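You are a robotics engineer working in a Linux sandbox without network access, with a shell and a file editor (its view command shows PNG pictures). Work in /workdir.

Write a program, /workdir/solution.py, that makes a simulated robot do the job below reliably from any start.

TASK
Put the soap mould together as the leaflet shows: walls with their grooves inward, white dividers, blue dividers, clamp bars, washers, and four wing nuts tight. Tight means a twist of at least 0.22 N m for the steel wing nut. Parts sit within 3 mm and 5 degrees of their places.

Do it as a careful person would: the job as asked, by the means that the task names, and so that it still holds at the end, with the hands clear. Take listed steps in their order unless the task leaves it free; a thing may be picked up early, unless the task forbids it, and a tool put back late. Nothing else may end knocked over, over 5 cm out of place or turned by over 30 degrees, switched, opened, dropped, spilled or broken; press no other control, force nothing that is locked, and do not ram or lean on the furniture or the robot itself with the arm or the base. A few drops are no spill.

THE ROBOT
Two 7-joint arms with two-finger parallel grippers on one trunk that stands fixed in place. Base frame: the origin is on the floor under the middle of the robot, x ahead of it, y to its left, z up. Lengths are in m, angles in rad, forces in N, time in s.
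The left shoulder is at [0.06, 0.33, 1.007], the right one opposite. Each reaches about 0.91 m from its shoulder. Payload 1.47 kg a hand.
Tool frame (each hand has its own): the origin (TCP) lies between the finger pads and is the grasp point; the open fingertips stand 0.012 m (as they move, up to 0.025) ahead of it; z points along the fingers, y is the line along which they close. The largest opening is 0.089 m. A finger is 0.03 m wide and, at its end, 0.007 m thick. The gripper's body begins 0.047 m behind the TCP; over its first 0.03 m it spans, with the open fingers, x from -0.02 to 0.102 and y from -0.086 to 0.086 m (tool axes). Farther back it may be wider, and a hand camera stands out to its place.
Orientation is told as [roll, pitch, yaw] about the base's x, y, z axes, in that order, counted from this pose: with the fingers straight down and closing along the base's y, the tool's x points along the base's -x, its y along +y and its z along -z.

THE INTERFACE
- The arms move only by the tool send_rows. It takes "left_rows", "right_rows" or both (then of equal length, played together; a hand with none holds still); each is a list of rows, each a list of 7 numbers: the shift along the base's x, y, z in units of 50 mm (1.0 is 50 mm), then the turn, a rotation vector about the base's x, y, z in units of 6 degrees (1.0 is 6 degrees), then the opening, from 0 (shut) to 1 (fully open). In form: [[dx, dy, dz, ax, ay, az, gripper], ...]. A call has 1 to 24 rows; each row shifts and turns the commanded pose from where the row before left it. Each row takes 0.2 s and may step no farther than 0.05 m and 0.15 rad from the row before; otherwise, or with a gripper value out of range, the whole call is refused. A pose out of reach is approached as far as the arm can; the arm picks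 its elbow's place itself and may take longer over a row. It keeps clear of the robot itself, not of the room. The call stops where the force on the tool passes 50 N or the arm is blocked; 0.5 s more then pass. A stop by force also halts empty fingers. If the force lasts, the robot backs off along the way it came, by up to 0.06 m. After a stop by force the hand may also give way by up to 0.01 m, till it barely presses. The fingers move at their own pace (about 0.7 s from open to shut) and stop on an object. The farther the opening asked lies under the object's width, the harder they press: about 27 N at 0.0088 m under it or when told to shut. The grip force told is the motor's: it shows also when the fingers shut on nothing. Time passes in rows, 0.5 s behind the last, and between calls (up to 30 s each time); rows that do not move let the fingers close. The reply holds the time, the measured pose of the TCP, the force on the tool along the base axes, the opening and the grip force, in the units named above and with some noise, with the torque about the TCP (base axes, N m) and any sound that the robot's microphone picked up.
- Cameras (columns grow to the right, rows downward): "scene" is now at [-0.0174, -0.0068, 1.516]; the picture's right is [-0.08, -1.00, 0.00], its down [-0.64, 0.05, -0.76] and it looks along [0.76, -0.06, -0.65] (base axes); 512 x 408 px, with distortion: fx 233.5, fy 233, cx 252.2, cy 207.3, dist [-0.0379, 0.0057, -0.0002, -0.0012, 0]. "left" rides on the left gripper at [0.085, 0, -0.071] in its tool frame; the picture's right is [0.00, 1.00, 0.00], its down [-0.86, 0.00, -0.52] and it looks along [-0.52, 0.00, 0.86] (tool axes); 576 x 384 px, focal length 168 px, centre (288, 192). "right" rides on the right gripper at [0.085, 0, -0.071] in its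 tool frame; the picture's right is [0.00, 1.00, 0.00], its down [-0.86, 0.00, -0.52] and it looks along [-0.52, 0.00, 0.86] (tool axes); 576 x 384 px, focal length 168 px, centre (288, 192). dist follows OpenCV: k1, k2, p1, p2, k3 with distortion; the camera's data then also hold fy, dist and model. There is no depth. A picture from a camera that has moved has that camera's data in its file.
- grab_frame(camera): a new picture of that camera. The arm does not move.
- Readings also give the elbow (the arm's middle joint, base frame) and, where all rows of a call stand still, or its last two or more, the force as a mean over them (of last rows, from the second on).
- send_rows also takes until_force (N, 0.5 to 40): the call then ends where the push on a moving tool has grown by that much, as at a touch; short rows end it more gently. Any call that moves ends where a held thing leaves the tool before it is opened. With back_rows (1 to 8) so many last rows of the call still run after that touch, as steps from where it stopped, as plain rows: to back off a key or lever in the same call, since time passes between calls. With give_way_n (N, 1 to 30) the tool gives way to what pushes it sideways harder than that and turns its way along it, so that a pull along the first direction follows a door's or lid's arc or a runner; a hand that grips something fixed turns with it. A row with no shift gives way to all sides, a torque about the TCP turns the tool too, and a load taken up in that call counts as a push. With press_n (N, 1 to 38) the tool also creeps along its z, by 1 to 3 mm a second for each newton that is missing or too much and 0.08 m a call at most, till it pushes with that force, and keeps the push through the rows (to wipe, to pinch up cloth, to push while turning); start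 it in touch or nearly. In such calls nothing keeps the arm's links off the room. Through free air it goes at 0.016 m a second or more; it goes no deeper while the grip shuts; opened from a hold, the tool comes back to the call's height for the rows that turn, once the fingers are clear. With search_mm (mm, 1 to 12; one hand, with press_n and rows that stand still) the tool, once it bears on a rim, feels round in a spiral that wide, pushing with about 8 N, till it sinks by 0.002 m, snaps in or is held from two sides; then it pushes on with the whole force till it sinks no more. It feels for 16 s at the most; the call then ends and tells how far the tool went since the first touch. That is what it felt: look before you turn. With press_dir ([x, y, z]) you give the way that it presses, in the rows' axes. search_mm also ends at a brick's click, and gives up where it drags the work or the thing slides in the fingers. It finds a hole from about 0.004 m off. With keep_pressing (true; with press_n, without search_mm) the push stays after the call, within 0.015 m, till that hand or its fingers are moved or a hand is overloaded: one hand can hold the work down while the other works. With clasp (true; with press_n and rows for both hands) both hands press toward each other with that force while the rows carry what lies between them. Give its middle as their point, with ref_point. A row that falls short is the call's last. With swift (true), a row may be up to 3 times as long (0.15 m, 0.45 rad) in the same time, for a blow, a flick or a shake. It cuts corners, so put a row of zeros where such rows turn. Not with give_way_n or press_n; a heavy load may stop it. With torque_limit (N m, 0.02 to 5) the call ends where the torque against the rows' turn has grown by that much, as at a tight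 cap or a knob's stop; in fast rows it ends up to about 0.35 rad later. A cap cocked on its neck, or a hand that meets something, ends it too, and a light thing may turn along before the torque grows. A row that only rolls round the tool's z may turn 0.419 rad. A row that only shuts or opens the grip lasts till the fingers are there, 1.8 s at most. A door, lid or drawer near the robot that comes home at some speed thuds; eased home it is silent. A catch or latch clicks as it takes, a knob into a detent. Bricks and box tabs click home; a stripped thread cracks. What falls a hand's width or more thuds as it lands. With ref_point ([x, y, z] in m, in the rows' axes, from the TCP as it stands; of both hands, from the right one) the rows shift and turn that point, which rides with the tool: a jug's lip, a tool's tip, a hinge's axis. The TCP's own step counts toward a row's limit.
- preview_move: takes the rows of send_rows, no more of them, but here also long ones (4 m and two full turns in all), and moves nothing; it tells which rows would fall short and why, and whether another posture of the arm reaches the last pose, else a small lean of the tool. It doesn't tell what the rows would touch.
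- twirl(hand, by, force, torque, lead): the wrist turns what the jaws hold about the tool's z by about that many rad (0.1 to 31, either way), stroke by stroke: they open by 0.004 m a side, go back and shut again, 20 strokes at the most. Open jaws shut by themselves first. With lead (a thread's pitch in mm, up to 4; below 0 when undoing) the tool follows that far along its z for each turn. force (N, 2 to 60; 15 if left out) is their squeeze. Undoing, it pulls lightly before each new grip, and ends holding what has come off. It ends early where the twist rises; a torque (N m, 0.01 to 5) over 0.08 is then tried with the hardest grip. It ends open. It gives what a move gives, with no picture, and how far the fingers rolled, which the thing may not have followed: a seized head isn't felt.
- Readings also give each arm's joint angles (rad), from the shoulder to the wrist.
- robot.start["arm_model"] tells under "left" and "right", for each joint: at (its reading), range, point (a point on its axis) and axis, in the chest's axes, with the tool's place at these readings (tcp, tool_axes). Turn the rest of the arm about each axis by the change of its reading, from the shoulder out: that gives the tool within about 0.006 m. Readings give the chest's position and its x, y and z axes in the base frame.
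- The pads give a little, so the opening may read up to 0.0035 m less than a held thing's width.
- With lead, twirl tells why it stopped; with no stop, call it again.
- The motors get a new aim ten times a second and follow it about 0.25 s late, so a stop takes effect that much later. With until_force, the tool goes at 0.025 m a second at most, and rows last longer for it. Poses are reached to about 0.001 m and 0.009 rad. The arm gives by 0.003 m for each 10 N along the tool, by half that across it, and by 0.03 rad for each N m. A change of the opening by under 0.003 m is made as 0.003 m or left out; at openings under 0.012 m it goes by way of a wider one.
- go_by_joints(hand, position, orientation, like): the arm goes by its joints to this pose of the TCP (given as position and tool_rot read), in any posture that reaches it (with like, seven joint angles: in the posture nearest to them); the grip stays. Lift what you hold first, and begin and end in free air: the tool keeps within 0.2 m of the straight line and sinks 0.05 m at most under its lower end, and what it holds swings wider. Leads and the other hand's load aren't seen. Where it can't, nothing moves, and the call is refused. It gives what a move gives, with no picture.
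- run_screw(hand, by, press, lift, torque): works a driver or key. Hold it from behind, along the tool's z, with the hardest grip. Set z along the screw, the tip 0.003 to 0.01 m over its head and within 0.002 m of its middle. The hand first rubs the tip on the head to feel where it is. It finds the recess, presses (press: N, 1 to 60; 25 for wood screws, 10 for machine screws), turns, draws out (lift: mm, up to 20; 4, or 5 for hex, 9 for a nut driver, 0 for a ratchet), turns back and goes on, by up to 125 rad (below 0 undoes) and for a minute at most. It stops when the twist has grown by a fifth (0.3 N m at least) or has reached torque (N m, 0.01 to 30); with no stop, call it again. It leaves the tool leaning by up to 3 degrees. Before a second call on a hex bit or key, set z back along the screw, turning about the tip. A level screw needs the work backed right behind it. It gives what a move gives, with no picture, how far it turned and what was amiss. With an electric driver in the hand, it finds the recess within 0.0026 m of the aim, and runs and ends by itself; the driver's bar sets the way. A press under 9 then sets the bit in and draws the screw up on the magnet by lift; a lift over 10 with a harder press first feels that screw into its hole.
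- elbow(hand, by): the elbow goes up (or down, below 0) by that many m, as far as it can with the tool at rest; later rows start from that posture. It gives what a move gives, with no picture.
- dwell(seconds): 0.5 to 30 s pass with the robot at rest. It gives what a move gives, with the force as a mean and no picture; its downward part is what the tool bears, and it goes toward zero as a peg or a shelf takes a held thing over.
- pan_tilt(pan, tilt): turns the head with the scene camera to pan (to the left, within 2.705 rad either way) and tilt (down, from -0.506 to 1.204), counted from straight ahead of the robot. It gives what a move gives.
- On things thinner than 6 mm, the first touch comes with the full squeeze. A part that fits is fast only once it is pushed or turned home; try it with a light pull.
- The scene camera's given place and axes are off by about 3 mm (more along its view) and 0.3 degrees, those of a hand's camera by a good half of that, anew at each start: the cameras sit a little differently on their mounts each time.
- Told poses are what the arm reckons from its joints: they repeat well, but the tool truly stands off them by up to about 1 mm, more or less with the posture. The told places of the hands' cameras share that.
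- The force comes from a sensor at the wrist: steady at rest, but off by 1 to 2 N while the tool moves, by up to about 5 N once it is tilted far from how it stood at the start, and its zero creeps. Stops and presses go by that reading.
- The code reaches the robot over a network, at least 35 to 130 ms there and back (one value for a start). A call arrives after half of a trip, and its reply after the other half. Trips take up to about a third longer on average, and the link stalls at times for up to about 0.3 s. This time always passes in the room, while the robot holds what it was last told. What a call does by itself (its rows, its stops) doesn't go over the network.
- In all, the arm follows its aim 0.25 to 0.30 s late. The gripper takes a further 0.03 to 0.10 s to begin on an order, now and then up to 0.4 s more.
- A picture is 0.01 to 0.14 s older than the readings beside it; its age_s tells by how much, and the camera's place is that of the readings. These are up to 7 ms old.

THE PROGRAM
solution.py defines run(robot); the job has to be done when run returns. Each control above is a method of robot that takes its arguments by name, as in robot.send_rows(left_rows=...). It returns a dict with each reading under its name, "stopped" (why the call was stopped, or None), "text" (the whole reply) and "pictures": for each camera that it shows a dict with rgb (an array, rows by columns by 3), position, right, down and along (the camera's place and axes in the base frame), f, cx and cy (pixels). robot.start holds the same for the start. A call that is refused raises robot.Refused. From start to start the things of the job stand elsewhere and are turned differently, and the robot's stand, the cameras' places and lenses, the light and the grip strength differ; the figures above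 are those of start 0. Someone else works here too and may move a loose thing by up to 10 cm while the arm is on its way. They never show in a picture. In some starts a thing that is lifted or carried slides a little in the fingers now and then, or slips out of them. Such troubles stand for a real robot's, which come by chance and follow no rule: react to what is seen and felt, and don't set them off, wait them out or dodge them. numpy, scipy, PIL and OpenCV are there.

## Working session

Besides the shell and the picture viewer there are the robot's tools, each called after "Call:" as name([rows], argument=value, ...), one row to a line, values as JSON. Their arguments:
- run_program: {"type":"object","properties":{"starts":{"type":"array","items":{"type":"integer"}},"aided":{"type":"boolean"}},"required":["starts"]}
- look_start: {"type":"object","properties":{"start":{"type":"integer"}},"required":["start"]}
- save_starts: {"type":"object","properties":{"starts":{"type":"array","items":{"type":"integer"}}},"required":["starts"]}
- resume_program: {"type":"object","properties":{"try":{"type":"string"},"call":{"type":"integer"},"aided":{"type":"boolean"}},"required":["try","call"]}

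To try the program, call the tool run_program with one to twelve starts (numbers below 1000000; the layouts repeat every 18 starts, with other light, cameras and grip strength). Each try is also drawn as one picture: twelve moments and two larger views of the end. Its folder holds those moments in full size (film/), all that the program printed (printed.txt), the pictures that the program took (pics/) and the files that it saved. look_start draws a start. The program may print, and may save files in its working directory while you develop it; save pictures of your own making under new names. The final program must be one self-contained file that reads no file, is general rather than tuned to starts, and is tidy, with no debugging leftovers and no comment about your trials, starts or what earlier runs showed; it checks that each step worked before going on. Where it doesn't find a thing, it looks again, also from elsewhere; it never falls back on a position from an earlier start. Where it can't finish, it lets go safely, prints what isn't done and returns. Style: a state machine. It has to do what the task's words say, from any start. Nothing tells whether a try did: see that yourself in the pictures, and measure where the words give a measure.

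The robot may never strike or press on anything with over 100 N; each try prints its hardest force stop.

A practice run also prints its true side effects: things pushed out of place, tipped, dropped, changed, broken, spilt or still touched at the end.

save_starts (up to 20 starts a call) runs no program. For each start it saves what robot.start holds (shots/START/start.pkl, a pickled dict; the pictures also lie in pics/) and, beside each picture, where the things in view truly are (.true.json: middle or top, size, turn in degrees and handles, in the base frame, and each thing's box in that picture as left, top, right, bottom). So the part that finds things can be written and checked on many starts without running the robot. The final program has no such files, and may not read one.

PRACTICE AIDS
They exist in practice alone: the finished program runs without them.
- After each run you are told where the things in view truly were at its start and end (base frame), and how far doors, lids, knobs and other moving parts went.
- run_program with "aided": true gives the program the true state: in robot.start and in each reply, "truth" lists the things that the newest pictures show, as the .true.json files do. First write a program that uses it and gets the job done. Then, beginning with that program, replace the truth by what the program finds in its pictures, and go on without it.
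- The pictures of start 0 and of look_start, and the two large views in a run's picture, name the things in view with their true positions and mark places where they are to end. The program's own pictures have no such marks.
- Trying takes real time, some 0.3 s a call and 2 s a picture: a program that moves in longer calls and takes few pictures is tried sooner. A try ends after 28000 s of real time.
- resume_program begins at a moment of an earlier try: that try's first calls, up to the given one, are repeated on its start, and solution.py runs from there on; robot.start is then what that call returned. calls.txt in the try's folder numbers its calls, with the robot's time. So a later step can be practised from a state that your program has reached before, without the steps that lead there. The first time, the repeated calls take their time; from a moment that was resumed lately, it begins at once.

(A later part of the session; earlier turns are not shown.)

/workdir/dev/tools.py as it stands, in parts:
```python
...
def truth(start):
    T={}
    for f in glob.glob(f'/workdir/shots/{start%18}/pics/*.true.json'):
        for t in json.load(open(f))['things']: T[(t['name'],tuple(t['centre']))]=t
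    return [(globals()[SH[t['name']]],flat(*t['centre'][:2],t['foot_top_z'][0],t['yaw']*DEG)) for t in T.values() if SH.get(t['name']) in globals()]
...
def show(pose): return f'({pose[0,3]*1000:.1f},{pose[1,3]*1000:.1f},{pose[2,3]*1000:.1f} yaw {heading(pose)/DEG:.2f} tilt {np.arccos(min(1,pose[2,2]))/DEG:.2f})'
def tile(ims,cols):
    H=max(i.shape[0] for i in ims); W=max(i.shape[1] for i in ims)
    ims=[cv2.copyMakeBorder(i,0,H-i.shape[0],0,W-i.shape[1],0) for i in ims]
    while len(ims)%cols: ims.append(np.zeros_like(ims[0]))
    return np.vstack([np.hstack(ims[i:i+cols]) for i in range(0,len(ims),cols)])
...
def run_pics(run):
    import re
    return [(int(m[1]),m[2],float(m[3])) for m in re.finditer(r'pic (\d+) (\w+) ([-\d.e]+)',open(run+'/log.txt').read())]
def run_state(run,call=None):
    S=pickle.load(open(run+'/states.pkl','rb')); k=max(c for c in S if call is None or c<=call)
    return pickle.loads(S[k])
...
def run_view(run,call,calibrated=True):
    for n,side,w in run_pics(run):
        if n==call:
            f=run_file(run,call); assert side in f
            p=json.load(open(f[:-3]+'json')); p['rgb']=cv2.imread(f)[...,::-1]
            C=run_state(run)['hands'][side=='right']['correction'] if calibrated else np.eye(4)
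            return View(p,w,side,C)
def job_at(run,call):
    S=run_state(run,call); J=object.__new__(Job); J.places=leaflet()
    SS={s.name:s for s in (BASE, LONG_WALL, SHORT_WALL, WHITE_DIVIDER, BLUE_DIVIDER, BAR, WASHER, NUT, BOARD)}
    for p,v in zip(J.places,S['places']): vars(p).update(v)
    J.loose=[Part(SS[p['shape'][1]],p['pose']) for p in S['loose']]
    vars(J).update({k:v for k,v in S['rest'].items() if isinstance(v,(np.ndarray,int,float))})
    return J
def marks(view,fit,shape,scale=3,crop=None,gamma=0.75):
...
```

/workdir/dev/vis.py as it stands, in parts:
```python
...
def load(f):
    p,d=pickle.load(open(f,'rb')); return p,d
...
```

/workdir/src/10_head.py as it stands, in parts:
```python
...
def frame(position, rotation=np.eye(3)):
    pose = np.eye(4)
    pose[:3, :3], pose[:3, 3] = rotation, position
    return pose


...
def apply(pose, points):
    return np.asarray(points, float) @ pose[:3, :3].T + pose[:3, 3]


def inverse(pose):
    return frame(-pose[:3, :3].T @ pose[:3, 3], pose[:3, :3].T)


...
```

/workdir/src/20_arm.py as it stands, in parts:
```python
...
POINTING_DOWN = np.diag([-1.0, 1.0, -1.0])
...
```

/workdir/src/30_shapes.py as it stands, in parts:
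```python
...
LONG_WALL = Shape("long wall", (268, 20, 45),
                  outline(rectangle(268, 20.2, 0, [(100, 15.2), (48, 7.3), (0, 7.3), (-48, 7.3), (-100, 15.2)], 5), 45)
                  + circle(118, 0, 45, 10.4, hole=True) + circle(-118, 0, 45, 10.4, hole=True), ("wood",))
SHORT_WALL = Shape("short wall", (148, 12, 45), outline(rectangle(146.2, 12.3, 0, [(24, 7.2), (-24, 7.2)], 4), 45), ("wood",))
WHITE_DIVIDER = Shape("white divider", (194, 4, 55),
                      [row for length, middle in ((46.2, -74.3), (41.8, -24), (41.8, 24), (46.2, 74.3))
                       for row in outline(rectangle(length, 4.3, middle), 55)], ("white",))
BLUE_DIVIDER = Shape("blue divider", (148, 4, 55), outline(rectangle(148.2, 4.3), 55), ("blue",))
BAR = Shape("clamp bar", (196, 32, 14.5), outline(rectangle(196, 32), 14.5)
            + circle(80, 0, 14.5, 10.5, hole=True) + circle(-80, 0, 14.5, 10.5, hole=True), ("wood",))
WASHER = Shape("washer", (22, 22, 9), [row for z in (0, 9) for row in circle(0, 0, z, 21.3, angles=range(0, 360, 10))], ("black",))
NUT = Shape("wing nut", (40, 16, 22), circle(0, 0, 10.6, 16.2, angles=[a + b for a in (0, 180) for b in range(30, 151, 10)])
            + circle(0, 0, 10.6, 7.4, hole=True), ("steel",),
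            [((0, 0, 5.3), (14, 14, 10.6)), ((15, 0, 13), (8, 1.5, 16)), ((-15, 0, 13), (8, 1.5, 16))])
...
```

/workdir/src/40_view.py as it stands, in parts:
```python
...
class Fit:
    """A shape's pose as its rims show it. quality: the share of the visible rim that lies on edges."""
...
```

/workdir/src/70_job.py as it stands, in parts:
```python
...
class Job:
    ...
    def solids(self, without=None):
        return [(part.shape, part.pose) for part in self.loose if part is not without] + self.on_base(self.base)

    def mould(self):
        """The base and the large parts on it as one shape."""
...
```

Call:
run_program(starts=[38,39,40,41,42,43], aided=true)

```text
start 38: the program ran to its end; ended at 1361 s after 666 calls; force stops 0; side effects: loaf cross1 on the floor; picture: runs/017_start38/film.png
truly, at the start (base frame, m): mould base middle [0.759, -0.053, 0.789], turned -88.0 degrees; long mould wall middle [0.61, 0.153, 0.762], turned 176.0 degrees; short mould wall middle [0.748, 0.278, 0.762], turned 175.0 degrees; clamp bar middle [0.498, -0.121, 0.747], turned -92.0 degrees; long mould wall middle [0.739, 0.205, 0.762], turned -178.0 degrees; short mould wall middle [0.717, 0.361, 0.762], turned -160.0 degrees; clamp bar middle [0.574, -0.095, 0.747], turned -85.0 degrees; long white divider middle [0.783, -0.306, 0.775], turned -18.0 degrees; long white divider middle [0.77, -0.344, 0.775], turned -18.0 degrees; short blue divider middle [0.758, -0.382, 0.775], turned -18.0 degrees; short blue divider middle [0.745, -0.42, 0.775], turned -18.0 degrees; short blue divider middle [0.733, -0.458, 0.775], turned -18.0 degrees; thick washer middle [0.49, 0.29, 0.752], turned -94.0 degrees; thick washer middle [0.548,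 0.286, 0.752], turned -94.0 degrees; thick washer middle [0.486, 0.23, 0.752], turned -94.0 degrees; thick washer middle [0.544, 0.226, 0.752], turned -94.0 degrees
truly, at the end (base frame, m): mould base middle [0.511, -0.001, 0.789], turned -90.0 degrees; long mould wall middle [0.431, -0.002, 0.782], turned -90.0 degrees; short mould wall middle [0.513, -0.101, 0.782], turned 1.0 degrees; clamp bar middle [0.58, -0.53, 0.747], turned 90.0 degrees; long mould wall middle [0.592, 0.0, 0.782], turned 90.0 degrees; short mould wall middle [0.509, 0.099, 0.782], turned -179.0 degrees; clamp bar middle [0.499, -0.53, 0.747], turned 90.0 degrees; long white divider middle [0.488, -0.001, 0.787], turned 91.0 degrees; long white divider middle [0.536, -0.001, 0.787], turned 91.0 degrees; short blue divider middle [0.511, -0.001, 0.787], turned 1.0 degrees; short blue divider middle [0.511, 0.047, 0.787], turned 1.0 degrees; thick washer middle [0.49, 0.29, 0.752], turned -94.0 degrees; thick washer middle [0.548, 0.286, 0.752], turned -94.0 degrees; thick washer middle [0.486, 0.23, 0.752], turned -94.0 degrees; thick washer middle [0.544, 0.226, 0.752], turned -94.0 degrees; steel wing nut middle [0.535, -0.263, 0.759], turned -43.0 degrees
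Setback: the left short wall does not go in.
Setback: the left short wall does not go in.
Setback: the mould is not where it was.
Setback: the blue divider is not where it was.
Setback: no blue divider is to be seen.
Setback: no blue divider is to be seen.
Setback: no blue divider is to be seen.
Setback: no blue divider is to be seen.
Setback: no blue divider is to be seen.
Setback: no blue divider is to be seen.
Setback: no blue divider is to be seen.
Not done: right blue divider, left clamp bar, right clamp bar, far right washer, far left washer, near right washer, near left washer, far right wing nut, far left wing nut, near right wing nut, near left wing nut.

start 39: the program ran to its end; ended at 1724 s after 982 calls; force stops 1, the hardest at 50 N; side effects: none; picture: runs/017_start39/film.png
truly, at the start (base frame, m): mould base middle [0.742, -0.047, 0.789], turned -90.0 degrees; long mould wall middle [0.727, 0.161, 0.762], turned 176.0 degrees; short mould wall middle [0.731, 0.271, 0.762], turned 179.0 degrees; clamp bar middle [0.49, 0.004, 0.747], turned -94.0 degrees; long mould wall middle [0.655, 0.218, 0.762], turned 176.0 degrees; short mould wall middle [0.867, 0.323, 0.762], turned -169.0 degrees; clamp bar middle [0.568, -0.019, 0.747], turned -88.0 degrees; long white divider middle [0.745, -0.264, 0.775], turned -3.0 degrees; long white divider middle [0.743, -0.304, 0.775], turned -3.0 degrees; short blue divider middle [0.741, -0.344, 0.775], turned -3.0 degrees; short blue divider middle [0.739, -0.384, 0.775], turned -3.0 degrees; short blue divider middle [0.737, -0.424, 0.775], turned -3.0 degrees; thick washer middle [0.528, 0.343, 0.752], turned -76.0 degrees; thick washer middle [0.584, 0.358, 0.752], turned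 -76.0 degrees; thick washer middle [0.542, 0.285, 0.752], turned -76.0 degrees; thick washer middle [0.599, 0.299, 0.752], turned -76.0 degrees
truly, at the end (base frame, m): mould base middle [0.742, -0.046, 0.789], turned -90.0 degrees; long mould wall middle [0.662, -0.046, 0.782], turned -89.0 degrees; short mould wall middle [0.743, -0.145, 0.782], turned 0.0 degrees; clamp bar middle [0.742, 0.072, 0.812], turned -180.0 degrees; long mould wall middle [0.822, -0.045, 0.782], turned 90.0 degrees; short mould wall middle [0.741, 0.055, 0.782], turned -180.0 degrees; clamp bar middle [0.744, -0.163, 0.812], turned -180.0 degrees; long white divider middle [0.718, -0.046, 0.787], turned 90.0 degrees; long white divider middle [0.766, -0.045, 0.787], turned 90.0 degrees; short blue divider middle [0.741, -0.045, 0.787], turned 0.0 degrees; short blue divider middle [0.741, 0.003, 0.787], turned 0.0 degrees; short blue divider middle [0.742, -0.093, 0.787], turned 0.0 degrees; thick washer middle [0.823, -0.163, 0.824], turned -40.0 degrees; thick washer middle [0.822, 0.073, 0.824], turned 98.0 degrees; thick washer middle [0.661, 0.071, 0.824], turned -168.0 degrees; thick washer middle [0.663, -0.164, 0.824], turned -24.0 degrees
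Setback: the short wall did not come up.
Setback: the fingers did not get the near left wing nut.
The mould is together and its four wing nuts are tight.

start 40: the program ran to its end; ended at 1994 s after 1010 calls; force stops 0; side effects: none; picture: runs/017_start40/film.png
truly, at the start (base frame, m): mould base middle [0.735, -0.053, 0.789], turned -83.0 degrees; long mould wall middle [0.709, 0.139, 0.762], turned -177.0 degrees; short mould wall middle [0.742, 0.272, 0.762], turned 180.0 degrees; clamp bar middle [0.51, -0.065, 0.747], turned -77.0 degrees; long mould wall middle [0.76, 0.218, 0.762], turned -176.0 degrees; short mould wall middle [0.753, 0.358, 0.762], turned -175.0 degrees; clamp bar middle [0.582, -0.05, 0.747], turned -90.0 degrees; long white divider middle [0.732, -0.299, 0.775], turned 27.0 degrees; long white divider middle [0.75, -0.335, 0.775], turned 27.0 degrees; short blue divider middle [0.768, -0.371, 0.775], turned 27.0 degrees; short blue divider middle [0.786, -0.406, 0.775], turned 27.0 degrees; short blue divider middle [0.803, -0.442, 0.775], turned 27.0 degrees; thick washer middle [0.517, 0.337, 0.752], turned -96.0 degrees; thick washer middle [0.575, 0.33, 0.752], turned -96.0 degrees; thick washer middle [0.511, 0.277, 0.752], turned -96.0 degrees; thick washer middle [0.568, 0.271, 0.752], turned -96.0 degrees
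truly, at the end (base frame, m): mould base middle [0.512, -0.005, 0.789], turned -91.0 degrees; long mould wall middle [0.431, -0.002, 0.782], turned -91.0 degrees; short mould wall middle [0.514, 0.097, 0.782], turned 179.0 degrees; clamp bar middle [0.51, -0.122, 0.812], turned 179.0 degrees; long mould wall middle [0.593, -0.005, 0.782], turned 89.0 degrees; short mould wall middle [0.51, -0.104, 0.782], turned -1.0 degrees; clamp bar middle [0.514, 0.114, 0.812], turned 179.0 degrees; long white divider middle [0.536, -0.004, 0.787], turned 89.0 degrees; long white divider middle [0.488, -0.003, 0.787], turned 89.0 degrees; short blue divider middle [0.512, -0.051, 0.787], turned -1.0 degrees; short blue divider middle [0.513, 0.045, 0.787], turned 179.0 degrees; short blue divider middle [0.512, -0.003, 0.787], turned 179.0 degrees; thick washer middle [0.479, 0.531, 0.744], turned -7.0 degrees; thick washer middle [0.48, 0.45, 0.744], turned -7.0 degrees; steel wing nut middle [0.499, -0.285, 0.759], turned -24.0 degrees; steel wing nut middle [0.553, -0.264, 0.759], turned -24.0 degrees
Setback: the right short wall does not go in.
Setback: the mould is not where it was.
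Setback: the mould is not where it was.
Setback: the mould is not where it was.
Setback: the mould is not where it was.
Setback: the mould is not where it was.
Setback: no short wall is to be seen.
Setback: the near white divider does not go in.
Setback: the mould is not where it was.
Setback: the mould is not where it was.
Setback: the fingers did not get the washer.
Setback: the fingers did not get the washer.
Setback: the fingers did not get the washer.
Setback: the fingers did not get the washer.
Setback: the fingers did not get the washer.
Not done: near right washer, near left washer, far right wing nut, far left wing nut, near right wing nut, near left wing nut.

start 41: the program ran to its end; ended at 525 s after 267 calls; force stops 0; side effects: none; picture: runs/017_start41/film.png
truly, at the start (base frame, m): mould base middle [0.765, -0.021, 0.789], turned -91.0 degrees; long mould wall middle [0.684, 0.165, 0.762], turned -176.0 degrees; short mould wall middle [0.737, 0.26, 0.762], turned 172.0 degrees; clamp bar middle [0.501, 0.023, 0.747], turned -98.0 degrees; long mould wall middle [0.71, 0.213, 0.762], turned 180.0 degrees; short mould wall middle [0.665, 0.32, 0.762], turned 165.0 degrees; clamp bar middle [0.585, -0.055, 0.747], turned -91.0 degrees; long white divider middle [0.774, -0.291, 0.775], turned -16.0 degrees; long white divider middle [0.763, -0.33, 0.775], turned -16.0 degrees; short blue divider middle [0.752, -0.368, 0.775], turned -16.0 degrees; short blue divider middle [0.741, -0.406, 0.775], turned -16.0 degrees; short blue divider middle [0.73, -0.445, 0.775], turned -16.0 degrees; thick washer middle [0.476, 0.327, 0.752], turned -92.0 degrees; thick washer middle [0.534, 0.325, 0.752], turned -92.0 degrees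; thick washer middle [0.474, 0.267, 0.752], turned -92.0 degrees; thick washer middle [0.532, 0.265, 0.752], turned -92.0 degrees
truly, at the end (base frame, m): mould base middle [0.517, -0.004, 0.789], turned -90.0 degrees; long mould wall middle [0.436, -0.003, 0.782], turned -90.0 degrees; short mould wall middle [0.517, -0.104, 0.782], turned 0.0 degrees; clamp bar middle [0.499, -0.51, 0.747], turned 90.0 degrees; long mould wall middle [0.598, -0.004, 0.782], turned 90.0 degrees; short mould wall middle [0.515, 0.096, 0.782], turned 180.0 degrees; clamp bar middle [0.58, -0.57, 0.747], turned 90.0 degrees; long white divider middle [0.54, -0.004, 0.787], turned 91.0 degrees; long white divider middle [0.492, -0.004, 0.787], turned 91.0 degrees; short blue divider middle [0.752, -0.368, 0.775], turned -16.0 degrees; short blue divider middle [0.741, -0.406, 0.775], turned -16.0 degrees; short blue divider middle [0.515, -0.004, 0.787], turned -1.0 degrees; thick washer middle [0.476, 0.327, 0.752], turned -92.0 degrees; thick washer middle [0.534, 0.325, 0.752], turned -92.0 degrees; thick washer middle [0.474, 0.267, 0.752], turned -92.0 degrees; thick washer middle [0.532, 0.265, 0.752], turned -92.0 degrees
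Setback: the middle blue divider does not go in.
Setback: there is no room to set the blue divider aside.
Setback: there is no room to set the blue divider aside.
Setback: there is no room to set the blue divider aside.
Setback: there is no room to set the blue divider aside.
Setback: there is no room to set the blue divider aside.
Setback: there is no room to set the blue divider aside.
Not done: middle blue divider, left blue divider, right blue divider, left clamp bar, right clamp bar, far right washer, far left washer, near right washer, near left washer, far right wing nut, far left wing nut, near right wing nut, near left wing nut.

start 42: the program ran to its end; ended at 1031 s after 523 calls; force stops 0; side effects: none; picture: runs/017_start42/film.png
truly, at the start (base frame, m): mould base middle [0.753, -0.052, 0.789], turned -84.0 degrees; long mould wall middle [0.655, 0.167, 0.762], turned -177.0 degrees; short mould wall middle [0.833, 0.267, 0.762], turned -179.0 degrees; clamp bar middle [0.482, -0.04, 0.747], turned -88.0 degrees; long mould wall middle [0.725, 0.225, 0.762], turned 179.0 degrees; short mould wall middle [0.786, 0.367, 0.762], turned 163.0 degrees; clamp bar middle [0.582, -0.023, 0.747], turned -83.0 degrees; long white divider middle [0.745, -0.31, 0.775], turned -16.0 degrees; long white divider middle [0.734, -0.349, 0.775], turned -16.0 degrees; short blue divider middle [0.723, -0.387, 0.775], turned -16.0 degrees; short blue divider middle [0.712, -0.426, 0.775], turned -16.0 degrees; short blue divider middle [0.702, -0.464, 0.775], turned -16.0 degrees; thick washer middle [0.562, 0.376, 0.752], turned -74.0 degrees; thick washer middle [0.618, 0.392, 0.752], turned -74.0 degrees; thick washer middle [0.579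, 0.318, 0.752], turned -74.0 degrees; thick washer middle [0.635, 0.335, 0.752], turned -74.0 degrees
truly, at the end (base frame, m): mould base middle [0.513, 0.002, 0.789], turned -90.0 degrees; long mould wall middle [0.432, 0.002, 0.782], turned -90.0 degrees; short mould wall middle [0.512, 0.102, 0.782], turned -179.0 degrees; clamp bar middle [0.58, -0.61, 0.747], turned -135.0 degrees; long mould wall middle [0.594, 0.003, 0.782], turned 90.0 degrees; short mould wall middle [0.513, -0.098, 0.782], turned 1.0 degrees; clamp bar middle [0.5, -0.47, 0.747], turned 90.0 degrees; long white divider middle [0.488, 0.002, 0.787], turned 90.0 degrees; long white divider middle [0.536, 0.003, 0.787], turned 90.0 degrees; short blue divider middle [0.5, -0.631, 0.767], turned 45.0 degrees; short blue divider middle [0.512, 0.002, 0.787], turned 1.0 degrees; short blue divider middle [0.58, -0.41, 0.767], turned -90.0 degrees; thick washer middle [0.562, 0.376, 0.752], turned -74.0 degrees; thick washer middle [0.618, 0.392, 0.752], turned -74.0 degrees; thick washer middle [0.579, 0.318, 0.752], turned -74.0 degrees; thick washer middle [0.635, 0.335, 0.752], turned -74.0 degrees
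Setback: the mould is not where it was.
Setback: the mould is not where it was.
Setback: the blue divider did not come up.
Setback: the mould is not where it was.
Setback: the mould is not where it was.
Setback: the mould is not where it was.
Setback: the mould is not where it was.
Not done: middle blue divider, left blue divider, right blue divider, left clamp bar, right clamp bar, far right washer, far left washer, near right washer, near left washer, far right wing nut, far left wing nut, near right wing nut, near left wing nut.

start 43: the program ran to its end; ended at 951 s after 449 calls; force stops 0; side effects: none; picture: runs/017_start43/film.png
truly, at the start (base frame, m): mould base middle [0.757, -0.05, 0.789], turned -92.0 degrees; long mould wall middle [0.691, 0.153, 0.762], turned 175.0 degrees; short mould wall middle [0.727, 0.267, 0.762], turned 179.0 degrees; clamp bar middle [0.521, -0.135, 0.747], turned -86.0 degrees; long mould wall middle [0.74, 0.207, 0.762], turned 180.0 degrees; short mould wall middle [0.801, 0.335, 0.762], turned -149.0 degrees; clamp bar middle [0.59, -0.043, 0.747], turned -97.0 degrees; long white divider middle [0.772, -0.245, 0.775], turned -8.0 degrees; long white divider middle [0.767, -0.285, 0.775], turned -8.0 degrees; short blue divider middle [0.762, -0.325, 0.775], turned -8.0 degrees; short blue divider middle [0.756, -0.364, 0.775], turned -8.0 degrees; short blue divider middle [0.751, -0.404, 0.775], turned -8.0 degrees; thick washer middle [0.591, 0.399, 0.752], turned -108.0 degrees; thick washer middle [0.647, 0.381, 0.752], turned -108.0 degrees; thick washer middle [0.573, 0.342, 0.752], turned -108.0 degrees; thick washer middle [0.629, 0.324, 0.752], turned -108.0 degrees
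truly, at the end (base frame, m): mould base middle [0.512, 0.001, 0.789], turned -91.0 degrees; long mould wall middle [0.431, 0.002, 0.782], turned -91.0 degrees; short mould wall middle [0.508, -0.1, 0.782], turned -1.0 degrees; clamp bar middle [0.579, -0.57, 0.747], turned 90.0 degrees; long mould wall middle [0.593, -0.001, 0.782], turned 89.0 degrees; short mould wall middle [0.516, 0.1, 0.782], turned 179.0 degrees; clamp bar middle [0.499, -0.57, 0.747], turned 90.0 degrees; long white divider middle [0.491, -0.328, 0.746], turned -87.0 degrees; long white divider middle [0.536, 0.001, 0.787], turned 88.0 degrees; short blue divider middle [0.762, -0.325, 0.775], turned -8.0 degrees; short blue divider middle [0.756, -0.364, 0.775], turned -8.0 degrees; short blue divider middle [0.751, -0.404, 0.775], turned -8.0 degrees; thick washer middle [0.591, 0.399, 0.752], turned -108.0 degrees; thick washer middle [0.647, 0.381, 0.752], turned -108.0 degrees; thick washer middle [0.573, 0.342, 0.752], turned -108.0 degrees; thick washer middle [0.629, 0.324, 0.752], turned -108.0 degrees
Setback: the right short wall does not go in.
Setback: the near white divider does not go in.
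Setback: the white divider is not where it was.
Setback: no white divider is to be seen.
Setback: no white divider is to be seen.
Setback: no white divider is to be seen.
Setback: no white divider is to be seen.
Setback: no white divider is to be seen.
Not done: near white divider, middle blue divider, left blue divider, right blue divider, left clamp bar, right clamp bar, far right washer, far left washer, near right washer, near left washer, far right wing nut, far left wing nut, near right wing nut, near left wing nut.
```

```bash
cd /workdir; for s in 38 40 41 42 43; do echo == $s; grep -h "slid\|TROUBLE\|down\|hover\|searched\|stop:\|sound\|heard" runs/017_start$s/log.txt | sed 's/stopped in row \([0-9]*\) ([a-z]* hand): the force on the tool changed by as much as was asked; the commanded pose now lies on the row.s line, as far along as the tool got/touch@\1/' | cut -c1-130 | awk '/TROUBLE/ || /slid/ || /sound/ || /heard/' ; done
```

```text
== 38
[110 227s] slid None [1.3, -2.9, -0.1] [0.4, 2.7, -0.4]
[213 418s] TROUBLE the left short wall does not go in
[279 584s] TROUBLE the left short wall does not go in
[320 670s] slid None [-2.5, -2.5, 0.8] [1.2, -0.6, 0.0]
[431 871s] TROUBLE the mould is not where it was
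[436 881s]    heard: thud, thud
[437 881s] TROUBLE the blue divider is not where it was
[475 962s] slid None [-4.1, -4.7, 1.7] [-2.4, -3.6, 2.6]
[508 1017s] TROUBLE no blue divider is to be seen
[536 1050s] TROUBLE no blue divider is to be seen
[561 1105s] TROUBLE no blue divider is to be seen
[588 1163s] TROUBLE no blue divider is to be seen
[613 1218s] TROUBLE no blue divider is to be seen
[640 1276s] TROUBLE no blue divider is to be seen
[665 1332s] TROUBLE no blue divider is to be seen
== 40
[108 232s] slid None [1.6, -5.7, -0.2] [1.6, 5.7, -0.3]
[187 395s] TROUBLE the right short wall does not go in
[227 486s] slid None [5.7, -2.5, -0.4] [-12.2, 2.4, 3.9]
[243 512s] TROUBLE the mould is not where it was
[287 606s] slid None [4.8, -3.3, -0.3] [-7.8, 1.5, 3.2]
[303 632s] TROUBLE the mould is not where it was
[347 726s] TROUBLE the mould is not where it was
[393 825s] TROUBLE the mould is not where it was
[437 921s] TROUBLE the mould is not where it was
[492 1036s] TROUBLE no short wall is to be seen
[592 1268s] TROUBLE the near white divider does not go in
[784 1605s] TROUBLE the mould is not where it was
[829 1684s] TROUBLE the mould is not where it was
[868 1752s] TROUBLE the fingers did not get the washer
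[904 1813s] TROUBLE the fingers did not get the washer
[938 1870s] TROUBLE the fingers did not get the washer
[974 1932s] TROUBLE the fingers did not get the washer
[1008 1990s] TROUBLE the fingers did not get the washer
== 41
[108 224s] slid None [1.6, -6.3, 0.1] [0.0, 4.4, 0.2]
[263 516s] TROUBLE the middle blue divider does not go in
[263 516s] TROUBLE there is no room to set the blue divider aside
[263 516s] TROUBLE there is no room to set the blue divider aside
[263 516s] TROUBLE there is no room to set the blue divider aside
[263 516s] TROUBLE there is no room to set the blue divider aside
[263 516s] TROUBLE there is no room to set the blue divider aside
[263 516s] TROUBLE there is no room to set the blue divider aside
== 42
[110 232s] slid None [1.2, -2.4, -0.2] [-0.3, 2.0, -0.1]
[258 505s] TROUBLE the mould is not where it was
[299 588s] slid None [-7.8, 3.5, 4.5] [-3.1, 2.2, 0.2]
[319 617s] TROUBLE the mould is not where it was
[358 695s] TROUBLE the blue divider did not come up
[395 771s] TROUBLE the mould is not where it was
[436 852s] TROUBLE the mould is not where it was
[477 934s] TROUBLE the mould is not where it was
[519 1020s] TROUBLE the mould is not where it was
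== 43
[110 234s] slid None [0.7, -0.1, 0.4] [0.2, 0.7, -0.1]
[188 367s] TROUBLE the right short wall does not go in
[311 626s] TROUBLE the near white divider does not go in
[318 639s] TROUBLE the white divider is not where it was
[344 670s] TROUBLE no white divider is to be seen
[369 729s] TROUBLE no white divider is to be seen
[396 792s] TROUBLE no white divider is to be seen
[421 854s] TROUBLE no white divider is to be seen
[448 918s] TROUBLE no white divider is to be seen
```

```bash
cd /workdir && W=150 ./lg 017_start42 400 | sed -n '/slid/,$p' | grep -v "seen\|untwist\|gripped" | head -70
```

```text
[110 232s] slid None [1.2, -2.4, -0.2] [-0.3, 2.0, -0.1]
[115 239s] mould (515.2,-0.5,740.0 -90.05) moved <-1.2,0.4,0.0 r 0.0,0.0,-0.05>  m=0.96 n=174
[115 239s] pick long wall (724.3,225.7,740.0 179.05) left grip <0.0,0.0,46.0 r 0.0,180.0,0.00> to (595.5,-0.6,759.6 89.95) 2.3
[122 247s]   in jaws <-0.0,-0.3,0.0 r 0.0,0.0,0.24>  m=0.62 n=37
[125 253s]   in hand <-1.2,-0.3,-0.1 r -0.0,-0.1,0.18>  m=0.36 n=37 0.02
[125 253s] mould (514.5,-0.5,740.0 -90.08) moved <-0.0,-0.7,0.0 r 0.0,0.0,-0.04>  m=0.93 n=89
[126 255s]   hover <-0.0,-0.5,82.3 r -0.2,-0.1,-0.08> [0.0, -0.4, -1.1]
[128 262s]   down touch@5 <-0.3,-0.9,4.9 r -0.2,-0.1,-0.02> [-0.3, -0.1, 0.4]
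[131 264s]   in hand <-3.1,-0.5,-0.2 r 0.0,-0.1,0.21>  m=0.34 n=37 0.02
[131 264s] mould (514.9,0.5,740.0 -89.83) moved <-1.0,0.4,0.0 r 0.0,0.0,0.26>  m=0.97 n=94
[132 265s]   hover <-0.8,0.8,82.7 r 0.1,0.3,-0.28> [0.5, -1.6, -0.6]
[134 272s]   down touch@5 <-0.3,0.2,5.2 r 0.1,0.1,-0.16> [-0.6, 0.1, 0.5]
[135 290s]   searched 0.0538, -0.3309, 1.3049]
left joints allow a turn about the tool's z of: [2.618, -4.363]
the left tool went since the first touch: [-0.0032, 0.0013, -0.0041]
chest position: [-0.0001, 0.0004, 1.0069]
chest axes: [[1.0, 0.0, 0.0], [0.0, 1.0, -0.0002], [0.0, 0.0002, 1.0]]
head pan, tilt: [0.04, 0.691] <1.3,2.9,0.9 r -0.4,-0.0,1.04> [3.8, 7.1, 7.5]
[142 299s] mould (512.0,3.6,740.0 -89.82) moved <-3.1,-2.9,0.0 r 0.0,0.0,0.00>  m=0.96 n=241
[142 299s]   seated far long wall <-0.9,0.0,0.1 r -0.0,0.1,0.30>  m=0.93 n=248
[142 299s] pick long wall (479.4,350.7,740.0 -90.18) left grip <0.0,0.0,46.0 r 180.0,-0.0,0.00> to (431.7,3.3,759.6 -89.82) 4.9
[149 308s]   in jaws <-0.4,-0.4,0.0 r 0.0,0.0,-0.07>  m=0.66 n=53
[152 314s]   in hand <-1.0,-0.4,-0.4 r 0.0,0.0,-0.19>  m=0.69 n=52 0.02
[152 314s] mould (511.7,3.4,740.0 -89.84) moved <0.2,-0.3,0.0 r 0.0,0.0,-0.02>  m=0.99 n=206
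[153 316s]   hover <-0.1,0.3,82.1 r -0.0,0.1,0.03> [-0.1, 0.0, -1.4]
[155 322s]   down None <0.6,0.8,0.3 r 0.1,0.0,0.03> [-1.2, 1.0, 3.8]
[161 331s] mould (512.0,3.4,740.0 -89.80) moved <0.1,0.3,0.0 r 0.0,0.0,0.04>  m=0.83 n=369
[161 331s]   seated near long wall <-0.4,0.7,0.1 r -0.0,0.0,0.02>  m=0.92 n=220
[161 331s] pick short wall (785.7,367.7,740.0 162.91) left grip <2.2,0.0,47.2 r -0.0,-175.0,-0.00> to (512.3,-96.6,759.6 0.20) 15.6
[168 340s]   in jaws <-1.6,-0.3,0.0 r 0.0,0.0,0.07>  m=0.64 n=19
[172 349s]   in hand <0.8,0.6,-0.0 r -0.0,0.0,-0.18>  m=0.51 n=18 0.012
[172 349s] mould (511.6,3.5,740.0 -89.84) moved <-0.1,-0.4,0.0 r 0.0,0.0,-0.04>  m=0.94 n=274
[173 350s]   hover <0.5,-0.5,47.7 r 0.0,0.1,-0.20> [-0.2, 0.1, 0.1]
[174 354s]   down None <0.3,-0.6,0.4 r 0.0,0.1,-0.20> [-0.8, 1.3, 5.2]
[181 365s] mould (511.9,3.5,740.0 -89.87) moved <-0.0,0.3,0.0 r 0.0,0.0,-0.03>  m=0.84 n=615
[181 365s]   seated right short wall <0.1,-0.2,0.1 r 0.0,-0.0,-0.27>  m=0.95 n=118
[181 365s] pick short wall (832.9,267.8,740.0 -179.46) left grip <8.6,0.0,49.6 r -0.0,-160.0,-0.00> to (511.7,103.5,759.6 -179.87) 21.3
[188 374s]   in jaws <0.3,-0.3,0.0 r 0.0,0.0,0.02>  m=0.78 n=27
[191 381s]   in hand <0.4,-0.4,-0.2 r 0.0,-0.1,0.05>  m=0.64 n=27 0.012
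[191 381s] mould (511.9,3.7,740.0 -89.82) moved <-0.2,-0.0,0.0 r 0.0,0.0,0.04>  m=0.96 n=315
[192 382s]   hover <0.1,0.6,48.5 r -0.0,-0.3,-0.02> [-0.1, -0.2, -0.4]
[193 387s]   down touch@17 <-0.7,1.0,0.6 r 0.0,0.1,-0.14> [-0.5, -0.3, 0.1]
[199 393s] mould (511.9,3.7,740.0 -89.90) moved <-0.0,0.0,0.0 r 0.0,0.0,-0.08>  m=0.91 n=767
[199 393s]   seated left short wall <-0.8,0.5,0.7 r 0.0,0.2,-0.14>  m=0.91 n=148
[200 396s] pick white divider (734.0,-348.6,748.0 164.37) right grip <0.0,0.0,60.0 r 0.0,180.0,0.00> to (535.9,3.7,759.6 -89.90) 2.4
[207 403s]   in jaws <0.4,-0.0,0.0 r 0.0,0.0,0.17>  m=0.65 n=31
[210 410s]   in hand <0.7,-0.6,-0.2 r -0.0,-0.1,0.27>  m=0.52 n=31 0.0039
[210 410s] mould (511.2,3.5,740.0 -89.69) moved <0.2,-0.8,0.0 r 0.0,0.0,0.21>  m=0.89 n=318
[211 411s]   hover <0.0,-0.0,47.8 r -0.1,0.2,-0.10> [-0.4, -0.3, -0.7]
[212 415s]   down None <-0.2,1.5,0.2 r 0.1,-0.1,-0.10> [-0.5, -1.4, 4.2]
[218 424s] mould (512.3,3.4,740.0 -89.72) moved <0.0,1.1,0.0 r 0.0,0.0,-0.03>  m=0.85 n=797
[218 424s]   seated far white divider <-0.4,0.2,0.6 r 0.0,-0.0,0.01>  m=0.74 n=184
[218 424s] pick white divider (744.7,-310.1,748.0 164.18) right grip <0.0,0.0,60.0 r 0.0,180.0,0.00> to (488.3,3.3,759.6 -89.72) 2.4
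[225 432s]   in jaws <0.4,0.3,0.0 r 0.0,0.0,0.01>  m=0.65 n=31
[228 439s]   in hand <0.2,-0.3,-0.0 r -0.0,-0.0,0.17>  m=0.54 n=31 0.0039
[228 439s] mould (511.3,3.7,740.0 -89.66) moved <-0.3,-1.0,0.0 r 0.0,0.0,0.06>  m=0.84 n=384
[229 440s]   hover <-1.1,0.6,47.9 r 0.1,0.1,-0.02> [0.0, 0.0, -0.4]
[230 445s]   down touch@17 <-1.0,1.6,0.5 r 0.1,0.1,-0.02> [0.0, -0.2, 0.1]
[236 453s] mould (511.9,3.2,740.0 -89.78) moved <0.5,0.6,0.0 r 0.0,0.0,-0.12>  m=0.86 n=968
[236 453s]   seated near white divider <-1.3,0.2,0.1 r -0.0,-0.2,0.15>  m=0.77 n=180
[236 453s] pick blue divider (702.0,-464.1,748.0 164.29) right grip <0.0,0.0,60.0 r 0.0,180.0,0.00> to (511.9,3.2,759.6 -179.78) 1.4
[243 462s]   in jaws <-0.3,-0.0,0.0 r 0.0,0.0,0.03>  m=0.38 n=17
[246 469s]   in hand <-0.5,-0.0,-0.0 r 0.0,-0.0,0.03>  m=0.52 n=17 0.0039
[246 469s] mould (511.4,3.5,740.0 -89.72) moved <-0.3,-0.5,0.0 r 0.0,0.0,0.05>  m=0.75 n=545
[247 470s]   hover <-0.6,0.7,58.0 r 0.1,0.1,-0.13> [-0.3, -0.4, -0.8]
[248 475s]   down touch@21 <-1.2,-0.2,3.5 r 0.0,0.1,-0.13> [0.5, -0.2, 0.6]
[251 478s]   in hand <-0.9,0.1,-0.0 r 0.0,-0.0,-0.04>  m=0.52 n=17 0.0039
[251 478s] mould (512.1,3.5,740.0 -89.75) moved <-0.0,0.7,0.0 r 0.0,0.0,-0.02>  m=0.73 n=556
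[252 479s]   hover <0.7,0.0,58.8 r -0.1,-0.3,0.24> [0.1, -0.1, -0.3]
[253 484s]   down touch@21 <-0.6,-0.2,3.6 r -0.1,0.1,0.18> [-0.2, 0.2, 0.3]
```

```bash
cd /workdir && cat >> dev/tools.py <<'E'
def run_truth(run): return pickle.load(open(run+'/truth.pkl','rb'))
def hand_pose(readings,side):
    return frame(readings[side+'_position'],Rotation.from_euler('xyz',readings[side+'_tool_rot']).as_matrix()@POINTING_DOWN)
E
cat > /tmp/v.py <<'E'
exec(open('/workdir/dev/tools.py').read())
r='runs/017_start42'
T=run_truth(r)
k=sorted(T); print(len(k)); print(type(T[125][0])); print(T[125][0] if not isinstance(T[125][0],list) else T[125][0][:3])
E
python /tmp/v.py | cut -c1-1500; ls runs/017_start42/pics | head
```

```text
194
<class 'list'>
[{'name': 'mould base', 'centre': [0.515, -0.001, 0.789], 'size': [0.296, 0.208, 0.099], 'yaw': -90.0, 'tilt': 0, 'foot_top_z': [0.74, 0.839]}, {'name': 'long mould wall', 'centre': [0.48, 0.35, 0.762], 'size': [0.268, 0.02, 0.045], 'yaw': -90.0, 'tilt': 0, 'foot_top_z': [0.74, 0.785]}, {'name': 'short mould wall', 'centre': [0.833, 0.267, 0.762], 'size': [0.148, 0.012, 0.045], 'yaw': -179.0, 'tilt': 0, 'foot_top_z': [0.74, 0.785]}]
000_left.json
000_left.png
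000_right.json
000_right.png
000_scene.json
000_scene.png
009_left.json
009_left.png
010_right.json
010_right.png
```

```bash
cd /workdir && cat > /tmp/inhand.py <<'E'
exec(open('/workdir/dev/tools.py').read())
import re
r='runs/'+sys.argv[1]
T=run_truth(r); P={n:(s,w) for n,s,w in run_pics(r)}
L=open(r+'/log.txt').read().splitlines()
for l in L:
    m=re.match(r'\[(\d+) \d+s\]\s+(pick .*?\(|in jaws|in hand|down|TROUBLE)(.*)',l)
    if not m: continue
    c=int(m[1])
    if m[2].startswith('pick'): print(); print(c,m[2][5:-2],end=': '); continue
    if m[2]=='down': print(' DOWN',re.search(r'<(.*?) r',m[3])[1].split(',')[2],end=';'); continue
    if m[2]=='TROUBLE': print(' TROUBLE',end=';'); continue
    things,R=T[c]; side=P[c][0]; H=hand_pose(R,side)
    best=min(things,key=lambda t:np.linalg.norm(np.array(t['centre'])-apply(H,[0,0,0.025]))+(t['name']=='mould base'))
    p=apply(inverse(H),best['centre'])*1000
    print(f" {m[2][3:]} ({p[0]:.0f},{p[1]:.0f},{p[2]:.0f}) t{best['tilt']} h{(best['foot_top_z'][1]-best['foot_top_z'][0])*1000:.0f} {re.search('m=(....)',m[3])[1]}",end=';')
print()
E
for s in 42 38 43; do echo == $s; python /tmp/inhand.py 017_start$s; done
```

```text
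== 42

50 long wall:  jaws (-0,-0,23) t0 h45 0.60; hand (0,-0,26) t0 h45 0.55;
65 clamp bar:  jaws (-0,-0,20) t0 h15 0.74; hand (0,-0,31) t1 h16 0.35;
80 clamp bar:  jaws (-0,-0,20) t0 h15 0.77; hand (-1,0,20) t0 h16 0.81;
115 long wall:  jaws (0,-1,22) t0 h45 0.62; hand (-1,-1,27) t0 h46 0.36; DOWN 4.9; hand (-1,-1,27) t2 h54 0.34; DOWN 5.2;
142 long wall:  jaws (-1,0,23) t0 h45 0.66; hand (-1,-0,23) t0 h46 0.69; DOWN 0.3;
161 short wall:  jaws (-1,-1,24) t0 h45 0.64; hand (-2,0,25) t0 h45 0.51; DOWN 0.4;
181 short wall:  jaws (-1,-0,28) t1 h45 0.78; hand (-1,0,28) t1 h46 0.64; DOWN 0.6;
200 white divider:  jaws (1,0,33) t0 h55 0.65; hand (1,-0,33) t0 h56 0.52; DOWN 0.2;
218 white divider:  jaws (0,-0,33) t0 h55 0.65; hand (-0,0,32) t0 h55 0.54; DOWN 0.5;
236 blue divider:  jaws (1,-0,33) t0 h55 0.38; hand (-0,-0,37) t0 h55 0.52; DOWN 3.5; hand (0,0,36) t0 h55 0.52; DOWN 3.6; hand (0,-0,36) t0 h55 0.66; TROUBLE; hand (1,0,35) t0 h55 0.63;
309 blue divider:  jaws (1,-0,32) t0 h55 0.38; hand (1,1,32) t0 h55 0.66; TROUBLE; hand (1,0,32) t0 h56 0.69;
350 blue divider:  jaws (-5,-1,32) t0 h55 0.65; TROUBLE;
385 blue divider:  jaws (0,0,32) t0 h55 0.38; hand (1,-0,33) t0 h55 0.33; TROUBLE; hand (0,-0,33) t0 h56 0.69;
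426 blue divider:  jaws (0,0,31) t0 h55 0.38; hand (-0,0,32) t0 h56 0.43; TROUBLE; hand (0,-0,32) t0 h55 0.58;
467 blue divider:  jaws (-0,0,31) t0 h55 0.69; hand (-1,0,32) t0 h55 0.62; TROUBLE; hand (-0,-0,32) t0 h56 0.65;
509 blue divider:  jaws (-2,-0,32) t0 h55 0.69; hand (-1,-0,33) t0 h55 0.30; TROUBLE;
== 38

52 long wall:  jaws (0,-1,22) t0 h45 0.63; hand (-0,-1,23) t0 h46 0.61;
67 clamp bar:  jaws (-1,-0,20) t0 h15 0.78; hand (-0,1,21) t0 h16 0.59;
82 clamp bar:  jaws (-1,-0,20) t0 h15 0.82; hand (-0,0,21) t0 h15 0.57;
115 long wall:  jaws (-2,-0,23) t0 h45 0.55; hand (-1,0,24) t0 h46 0.82; DOWN 0.4;
134 long wall:  jaws (-2,-1,23) t0 h45 0.61; hand (-1,-1,24) t0 h46 0.64; DOWN 75.9; hand (-1,0,23) t0 h45 0.64; DOWN 77.2;
159 short wall:  jaws (-1,-1,22) t0 h45 0.58; hand (-1,0,24) t1 h45 0.64; DOWN 0.7;
179 short wall:  jaws (-2,-0,23) t0 h45 0.60; hand (-1,-1,27) t1 h46 0.52; DOWN 4.2; hand (-1,-1,28) t0 h45 0.46; DOWN 22.4; hand (-3,-0,23) t21 h95 0.26; DOWN 22.5; hand (-3,-1,21) t19 h91 0.31; DOWN 19.3; TROUBLE; hand (-2,-1,22) t19 h90 0.19;
245 short wall:  jaws (-1,-0,24) t0 h45 0.60; hand (-2,-1,25) t0 h45 0.48; DOWN 19.9; hand (-1,-1,22) t17 h86 0.06; DOWN 19.7; hand (-1,-1,20) t18 h89 0.09; DOWN 18.1; hand (-2,-1,19) t18 h89 0.05; DOWN 16.4; TROUBLE; hand (-1,-0,16) t18 h89 0.20;
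325 short wall:  jaws (0,-1,23) t0 h45 0.69; hand (-1,-0,24) t0 h45 0.67; DOWN 0.3;
346 white divider:  jaws (-0,-0,34) t0 h55 0.67; hand (-1,0,35) t0 h55 0.60; DOWN 0.6;
364 white divider:  jaws (0,0,33) t0 h55 0.67; hand (-1,-0,34) t0 h56 0.62; DOWN 0.3;
384 blue divider:  jaws (0,-0,33) t0 h55 0.69; hand (0,-0,32) t0 h56 0.63; DOWN 0.5;
402 blue divider:  jaws (1,0,31) t1 h55 0.69; hand (0,-0,34) t1 h56 0.63; DOWN 3.1; hand (-0,1,34) t0 h55 0.60; DOWN 3.0; hand (-0,0,34) t1 h56 0.63; DOWN 2.7; hand (0,-0,33) t1 h58 0.63; TROUBLE; hand (0,-0,33) t1 h57 0.69; TROUBLE;
483 blue divider:  jaws (1,-0,33) t0 h55 0.58; hand (1,1,33) t0 h55 0.66; DOWN 27.5; hand (1,0,33) t0 h55 0.66; DOWN 27.5; TROUBLE; TROUBLE; TROUBLE; TROUBLE; TROUBLE; TROUBLE; TROUBLE;
== 43

50 long wall:  jaws (-2,-0,23) t0 h45 0.69; hand (-2,-1,23) t0 h46 0.60;
65 clamp bar:  jaws (-1,-0,20) t0 h15 0.83; hand (-0,1,21) t0 h15 0.69;
80 clamp bar:  jaws (-1,-1,20) t0 h15 0.71; hand (-1,1,24) t0 h17 0.47;
115 long wall:  jaws (-1,0,23) t0 h45 0.61; hand (-0,0,23) t0 h45 0.71; DOWN 0.3;
134 long wall:  jaws (-0,0,23) t0 h45 0.50; hand (-0,0,24) t0 h45 0.48; DOWN 0.2;
153 short wall:  jaws (-3,1,23) t1 h45 0.73; hand (-2,-0,24) t1 h45 0.76; DOWN 42.3; hand (-2,-0,24) t1 h46 0.76; DOWN 35.4; hand (-2,0,20) t11 h73 0.43; DOWN 18.2; hand (-2,-0,20) t18 h88 0.32; DOWN 17.8; TROUBLE; hand (-2,0,19) t19 h91 0.25;
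218 short wall:  jaws (-1,-0,23) t0 h45 0.60; hand (-1,-1,24) t0 h45 0.49; DOWN -0.1;
238 short wall:  jaws (-2,0,25) t0 h45 0.70; hand (-2,-0,26) t0 h46 0.66; DOWN 0.1;
259 white divider:  jaws (-1,0,33) t0 h55 0.67; hand (-1,-1,33) t1 h56 0.64; DOWN 0.1;
277 white divider:  jaws (-2,1,34) t0 h55 0.80; hand (-2,-0,42) t1 h56 0.54; DOWN 9.1; hand (-3,-0,42) t1 h57 0.51; DOWN 30.7; hand (-6,-0,41) t14 h101 0.46; DOWN 30.5; hand (-7,-1,39) t15 h103 0.48; DOWN 29.8; TROUBLE; hand (-4,1,40) t10 h87 0.00; TROUBLE; TROUBLE; TROUBLE; TROUBLE; TROUBLE; TROUBLE;
```

```bash
cd /workdir && for s in 38 40 42; do echo == $s; grep -B1 -h "TROUBLE the mould is not" runs/017_start$s/log.txt | grep -v "^--\|TROUBLE" | cut -c1-140; done; cat > /tmp/v.py <<'E'
exec(open('/workdir/dev/tools.py').read())
ims=[]
for r,c in (('runs/017_start42',319),('runs/017_start42',395),('runs/017_start40',243),('runs/017_start40',784)):
    J=job_at(r,c); v=run_view(r,c)
    S=run_state(r,c); part=S['rest']['part']; shape={s.name:s for s in (LONG_WALL,SHORT_WALL,WHITE_DIVIDER,BLUE_DIVIDER,BAR,WASHER,NUT)}[part[1]['shape'][1]]
    T=run_truth(r); side=v.side; H=hand_pose(T[c][1],side)
    fit=Fit([v],J.mould(),J.base,J.solids()+[(shape,H@J.held)])
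    print(c,fit.shares,fit.cover,fit.merit,show(fit.pose),show(J.base),T[c][0][0]['centre'])
    ims.append(marks(v,fit,None,scale=2)[:620,150:1000])
cv2.imwrite('/tmp/a.png',tile(ims,2))
E
python /tmp/v.py
```

```text
== 38
[431 871s] mould (511.2,-6.9,740.0 -90.28) moved <4.5,-1.7,0.0 r 0.0,0.0,-1.22>  m=0.19 n=562
== 40
[243 512s] mould (510.6,-2.4,740.0 -92.89) moved <-2.1,-0.2,0.0 r 0.0,0.0,0.13>  m=0.44 n=254
[303 632s] mould (511.9,0.9,740.0 -91.54) moved <-3.6,-0.1,0.0 r 0.0,0.0,0.21>  m=0.42 n=255
[347 726s] mould (511.8,0.3,740.0 -91.60) moved <-2.1,0.3,0.0 r 0.0,0.0,0.04>  m=0.43 n=252
[393 825s] mould (512.0,1.1,740.0 -91.50) moved <-2.7,0.3,0.0 r 0.0,0.0,0.09>  m=0.40 n=249
[437 921s] mould (511.8,1.2,740.0 -91.46) moved <-3.0,0.3,0.0 r 0.0,0.0,0.08>  m=0.44 n=250
[784 1605s] mould (511.7,-4.6,740.0 -91.18) moved <-1.3,1.4,0.0 r 0.0,0.0,0.01>  m=0.45 n=507
[829 1684s] mould (512.0,-4.1,740.0 -91.02) moved <-0.5,1.4,0.0 r 0.0,0.0,-0.02>  m=0.46 n=506
== 42
[258 505s] mould (512.7,3.8,740.0 -89.72) moved <-0.2,0.6,0.0 r 0.0,0.0,0.03>  m=0.39 n=556
[319 617s] mould (511.2,2.5,740.0 -88.98) moved <0.1,-0.0,0.0 r 0.0,0.0,0.50>  m=0.42 n=548
[395 771s] mould (511.2,2.2,740.0 -88.92) moved <0.3,0.1,0.0 r 0.0,0.0,0.52>  m=0.43 n=547
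[436 852s] mould (511.9,1.8,740.0 -89.21) moved <0.8,0.6,0.0 r 0.0,0.0,0.25>  m=0.41 n=549
[477 934s] mould (511.4,2.6,740.0 -88.95) moved <0.0,0.1,0.0 r 0.0,0.0,0.51>  m=0.45 n=548
[519 1020s] mould (510.8,2.4,740.0 -89.47) moved <0.1,-0.4,0.0 r 0.0,0.0,-0.04>  m=0.44 n=545
319 [np.float64(0.5487804878048781), np.float64(0.28289473684210525)] 1.8266666666666667 0.4158376123234917 (511.2,2.5,740.0 yaw -88.98 tilt 0.00) (511.2,2.6,740.0 yaw -89.47 tilt 0.00) [0.513, 0.002, 0.789]
395 [np.float64(0.5020242914979757), np.float64(0.36423841059602646)] 1.8233333333333333 0.43313135104700107 (511.2,2.2,740.0 yaw -88.92 tilt 0.00) (511.2,2.5,740.0 yaw -89.44 tilt 0.00) [0.513, 0.002, 0.789]
243 [np.float64(0.3211009174311927), np.float64(0.564625850340136)] 0.8466666666666667 0.4428633838856644 (510.6,-2.4,740.0 yaw -92.89 tilt 0.00) (510.7,-4.5,740.0 yaw -93.03 tilt 0.00) [0.511, -0.002, 0.789]
784 [np.float64(0.5), np.float64(0.4084507042253521)] 1.69 0.45422535211267606 (511.7,-4.6,740.0 yaw -91.18 tilt 0.00) (510.2,-5.9,740.0 yaw -91.19 tilt 0.00) [0.512, -0.005, 0.789]
```

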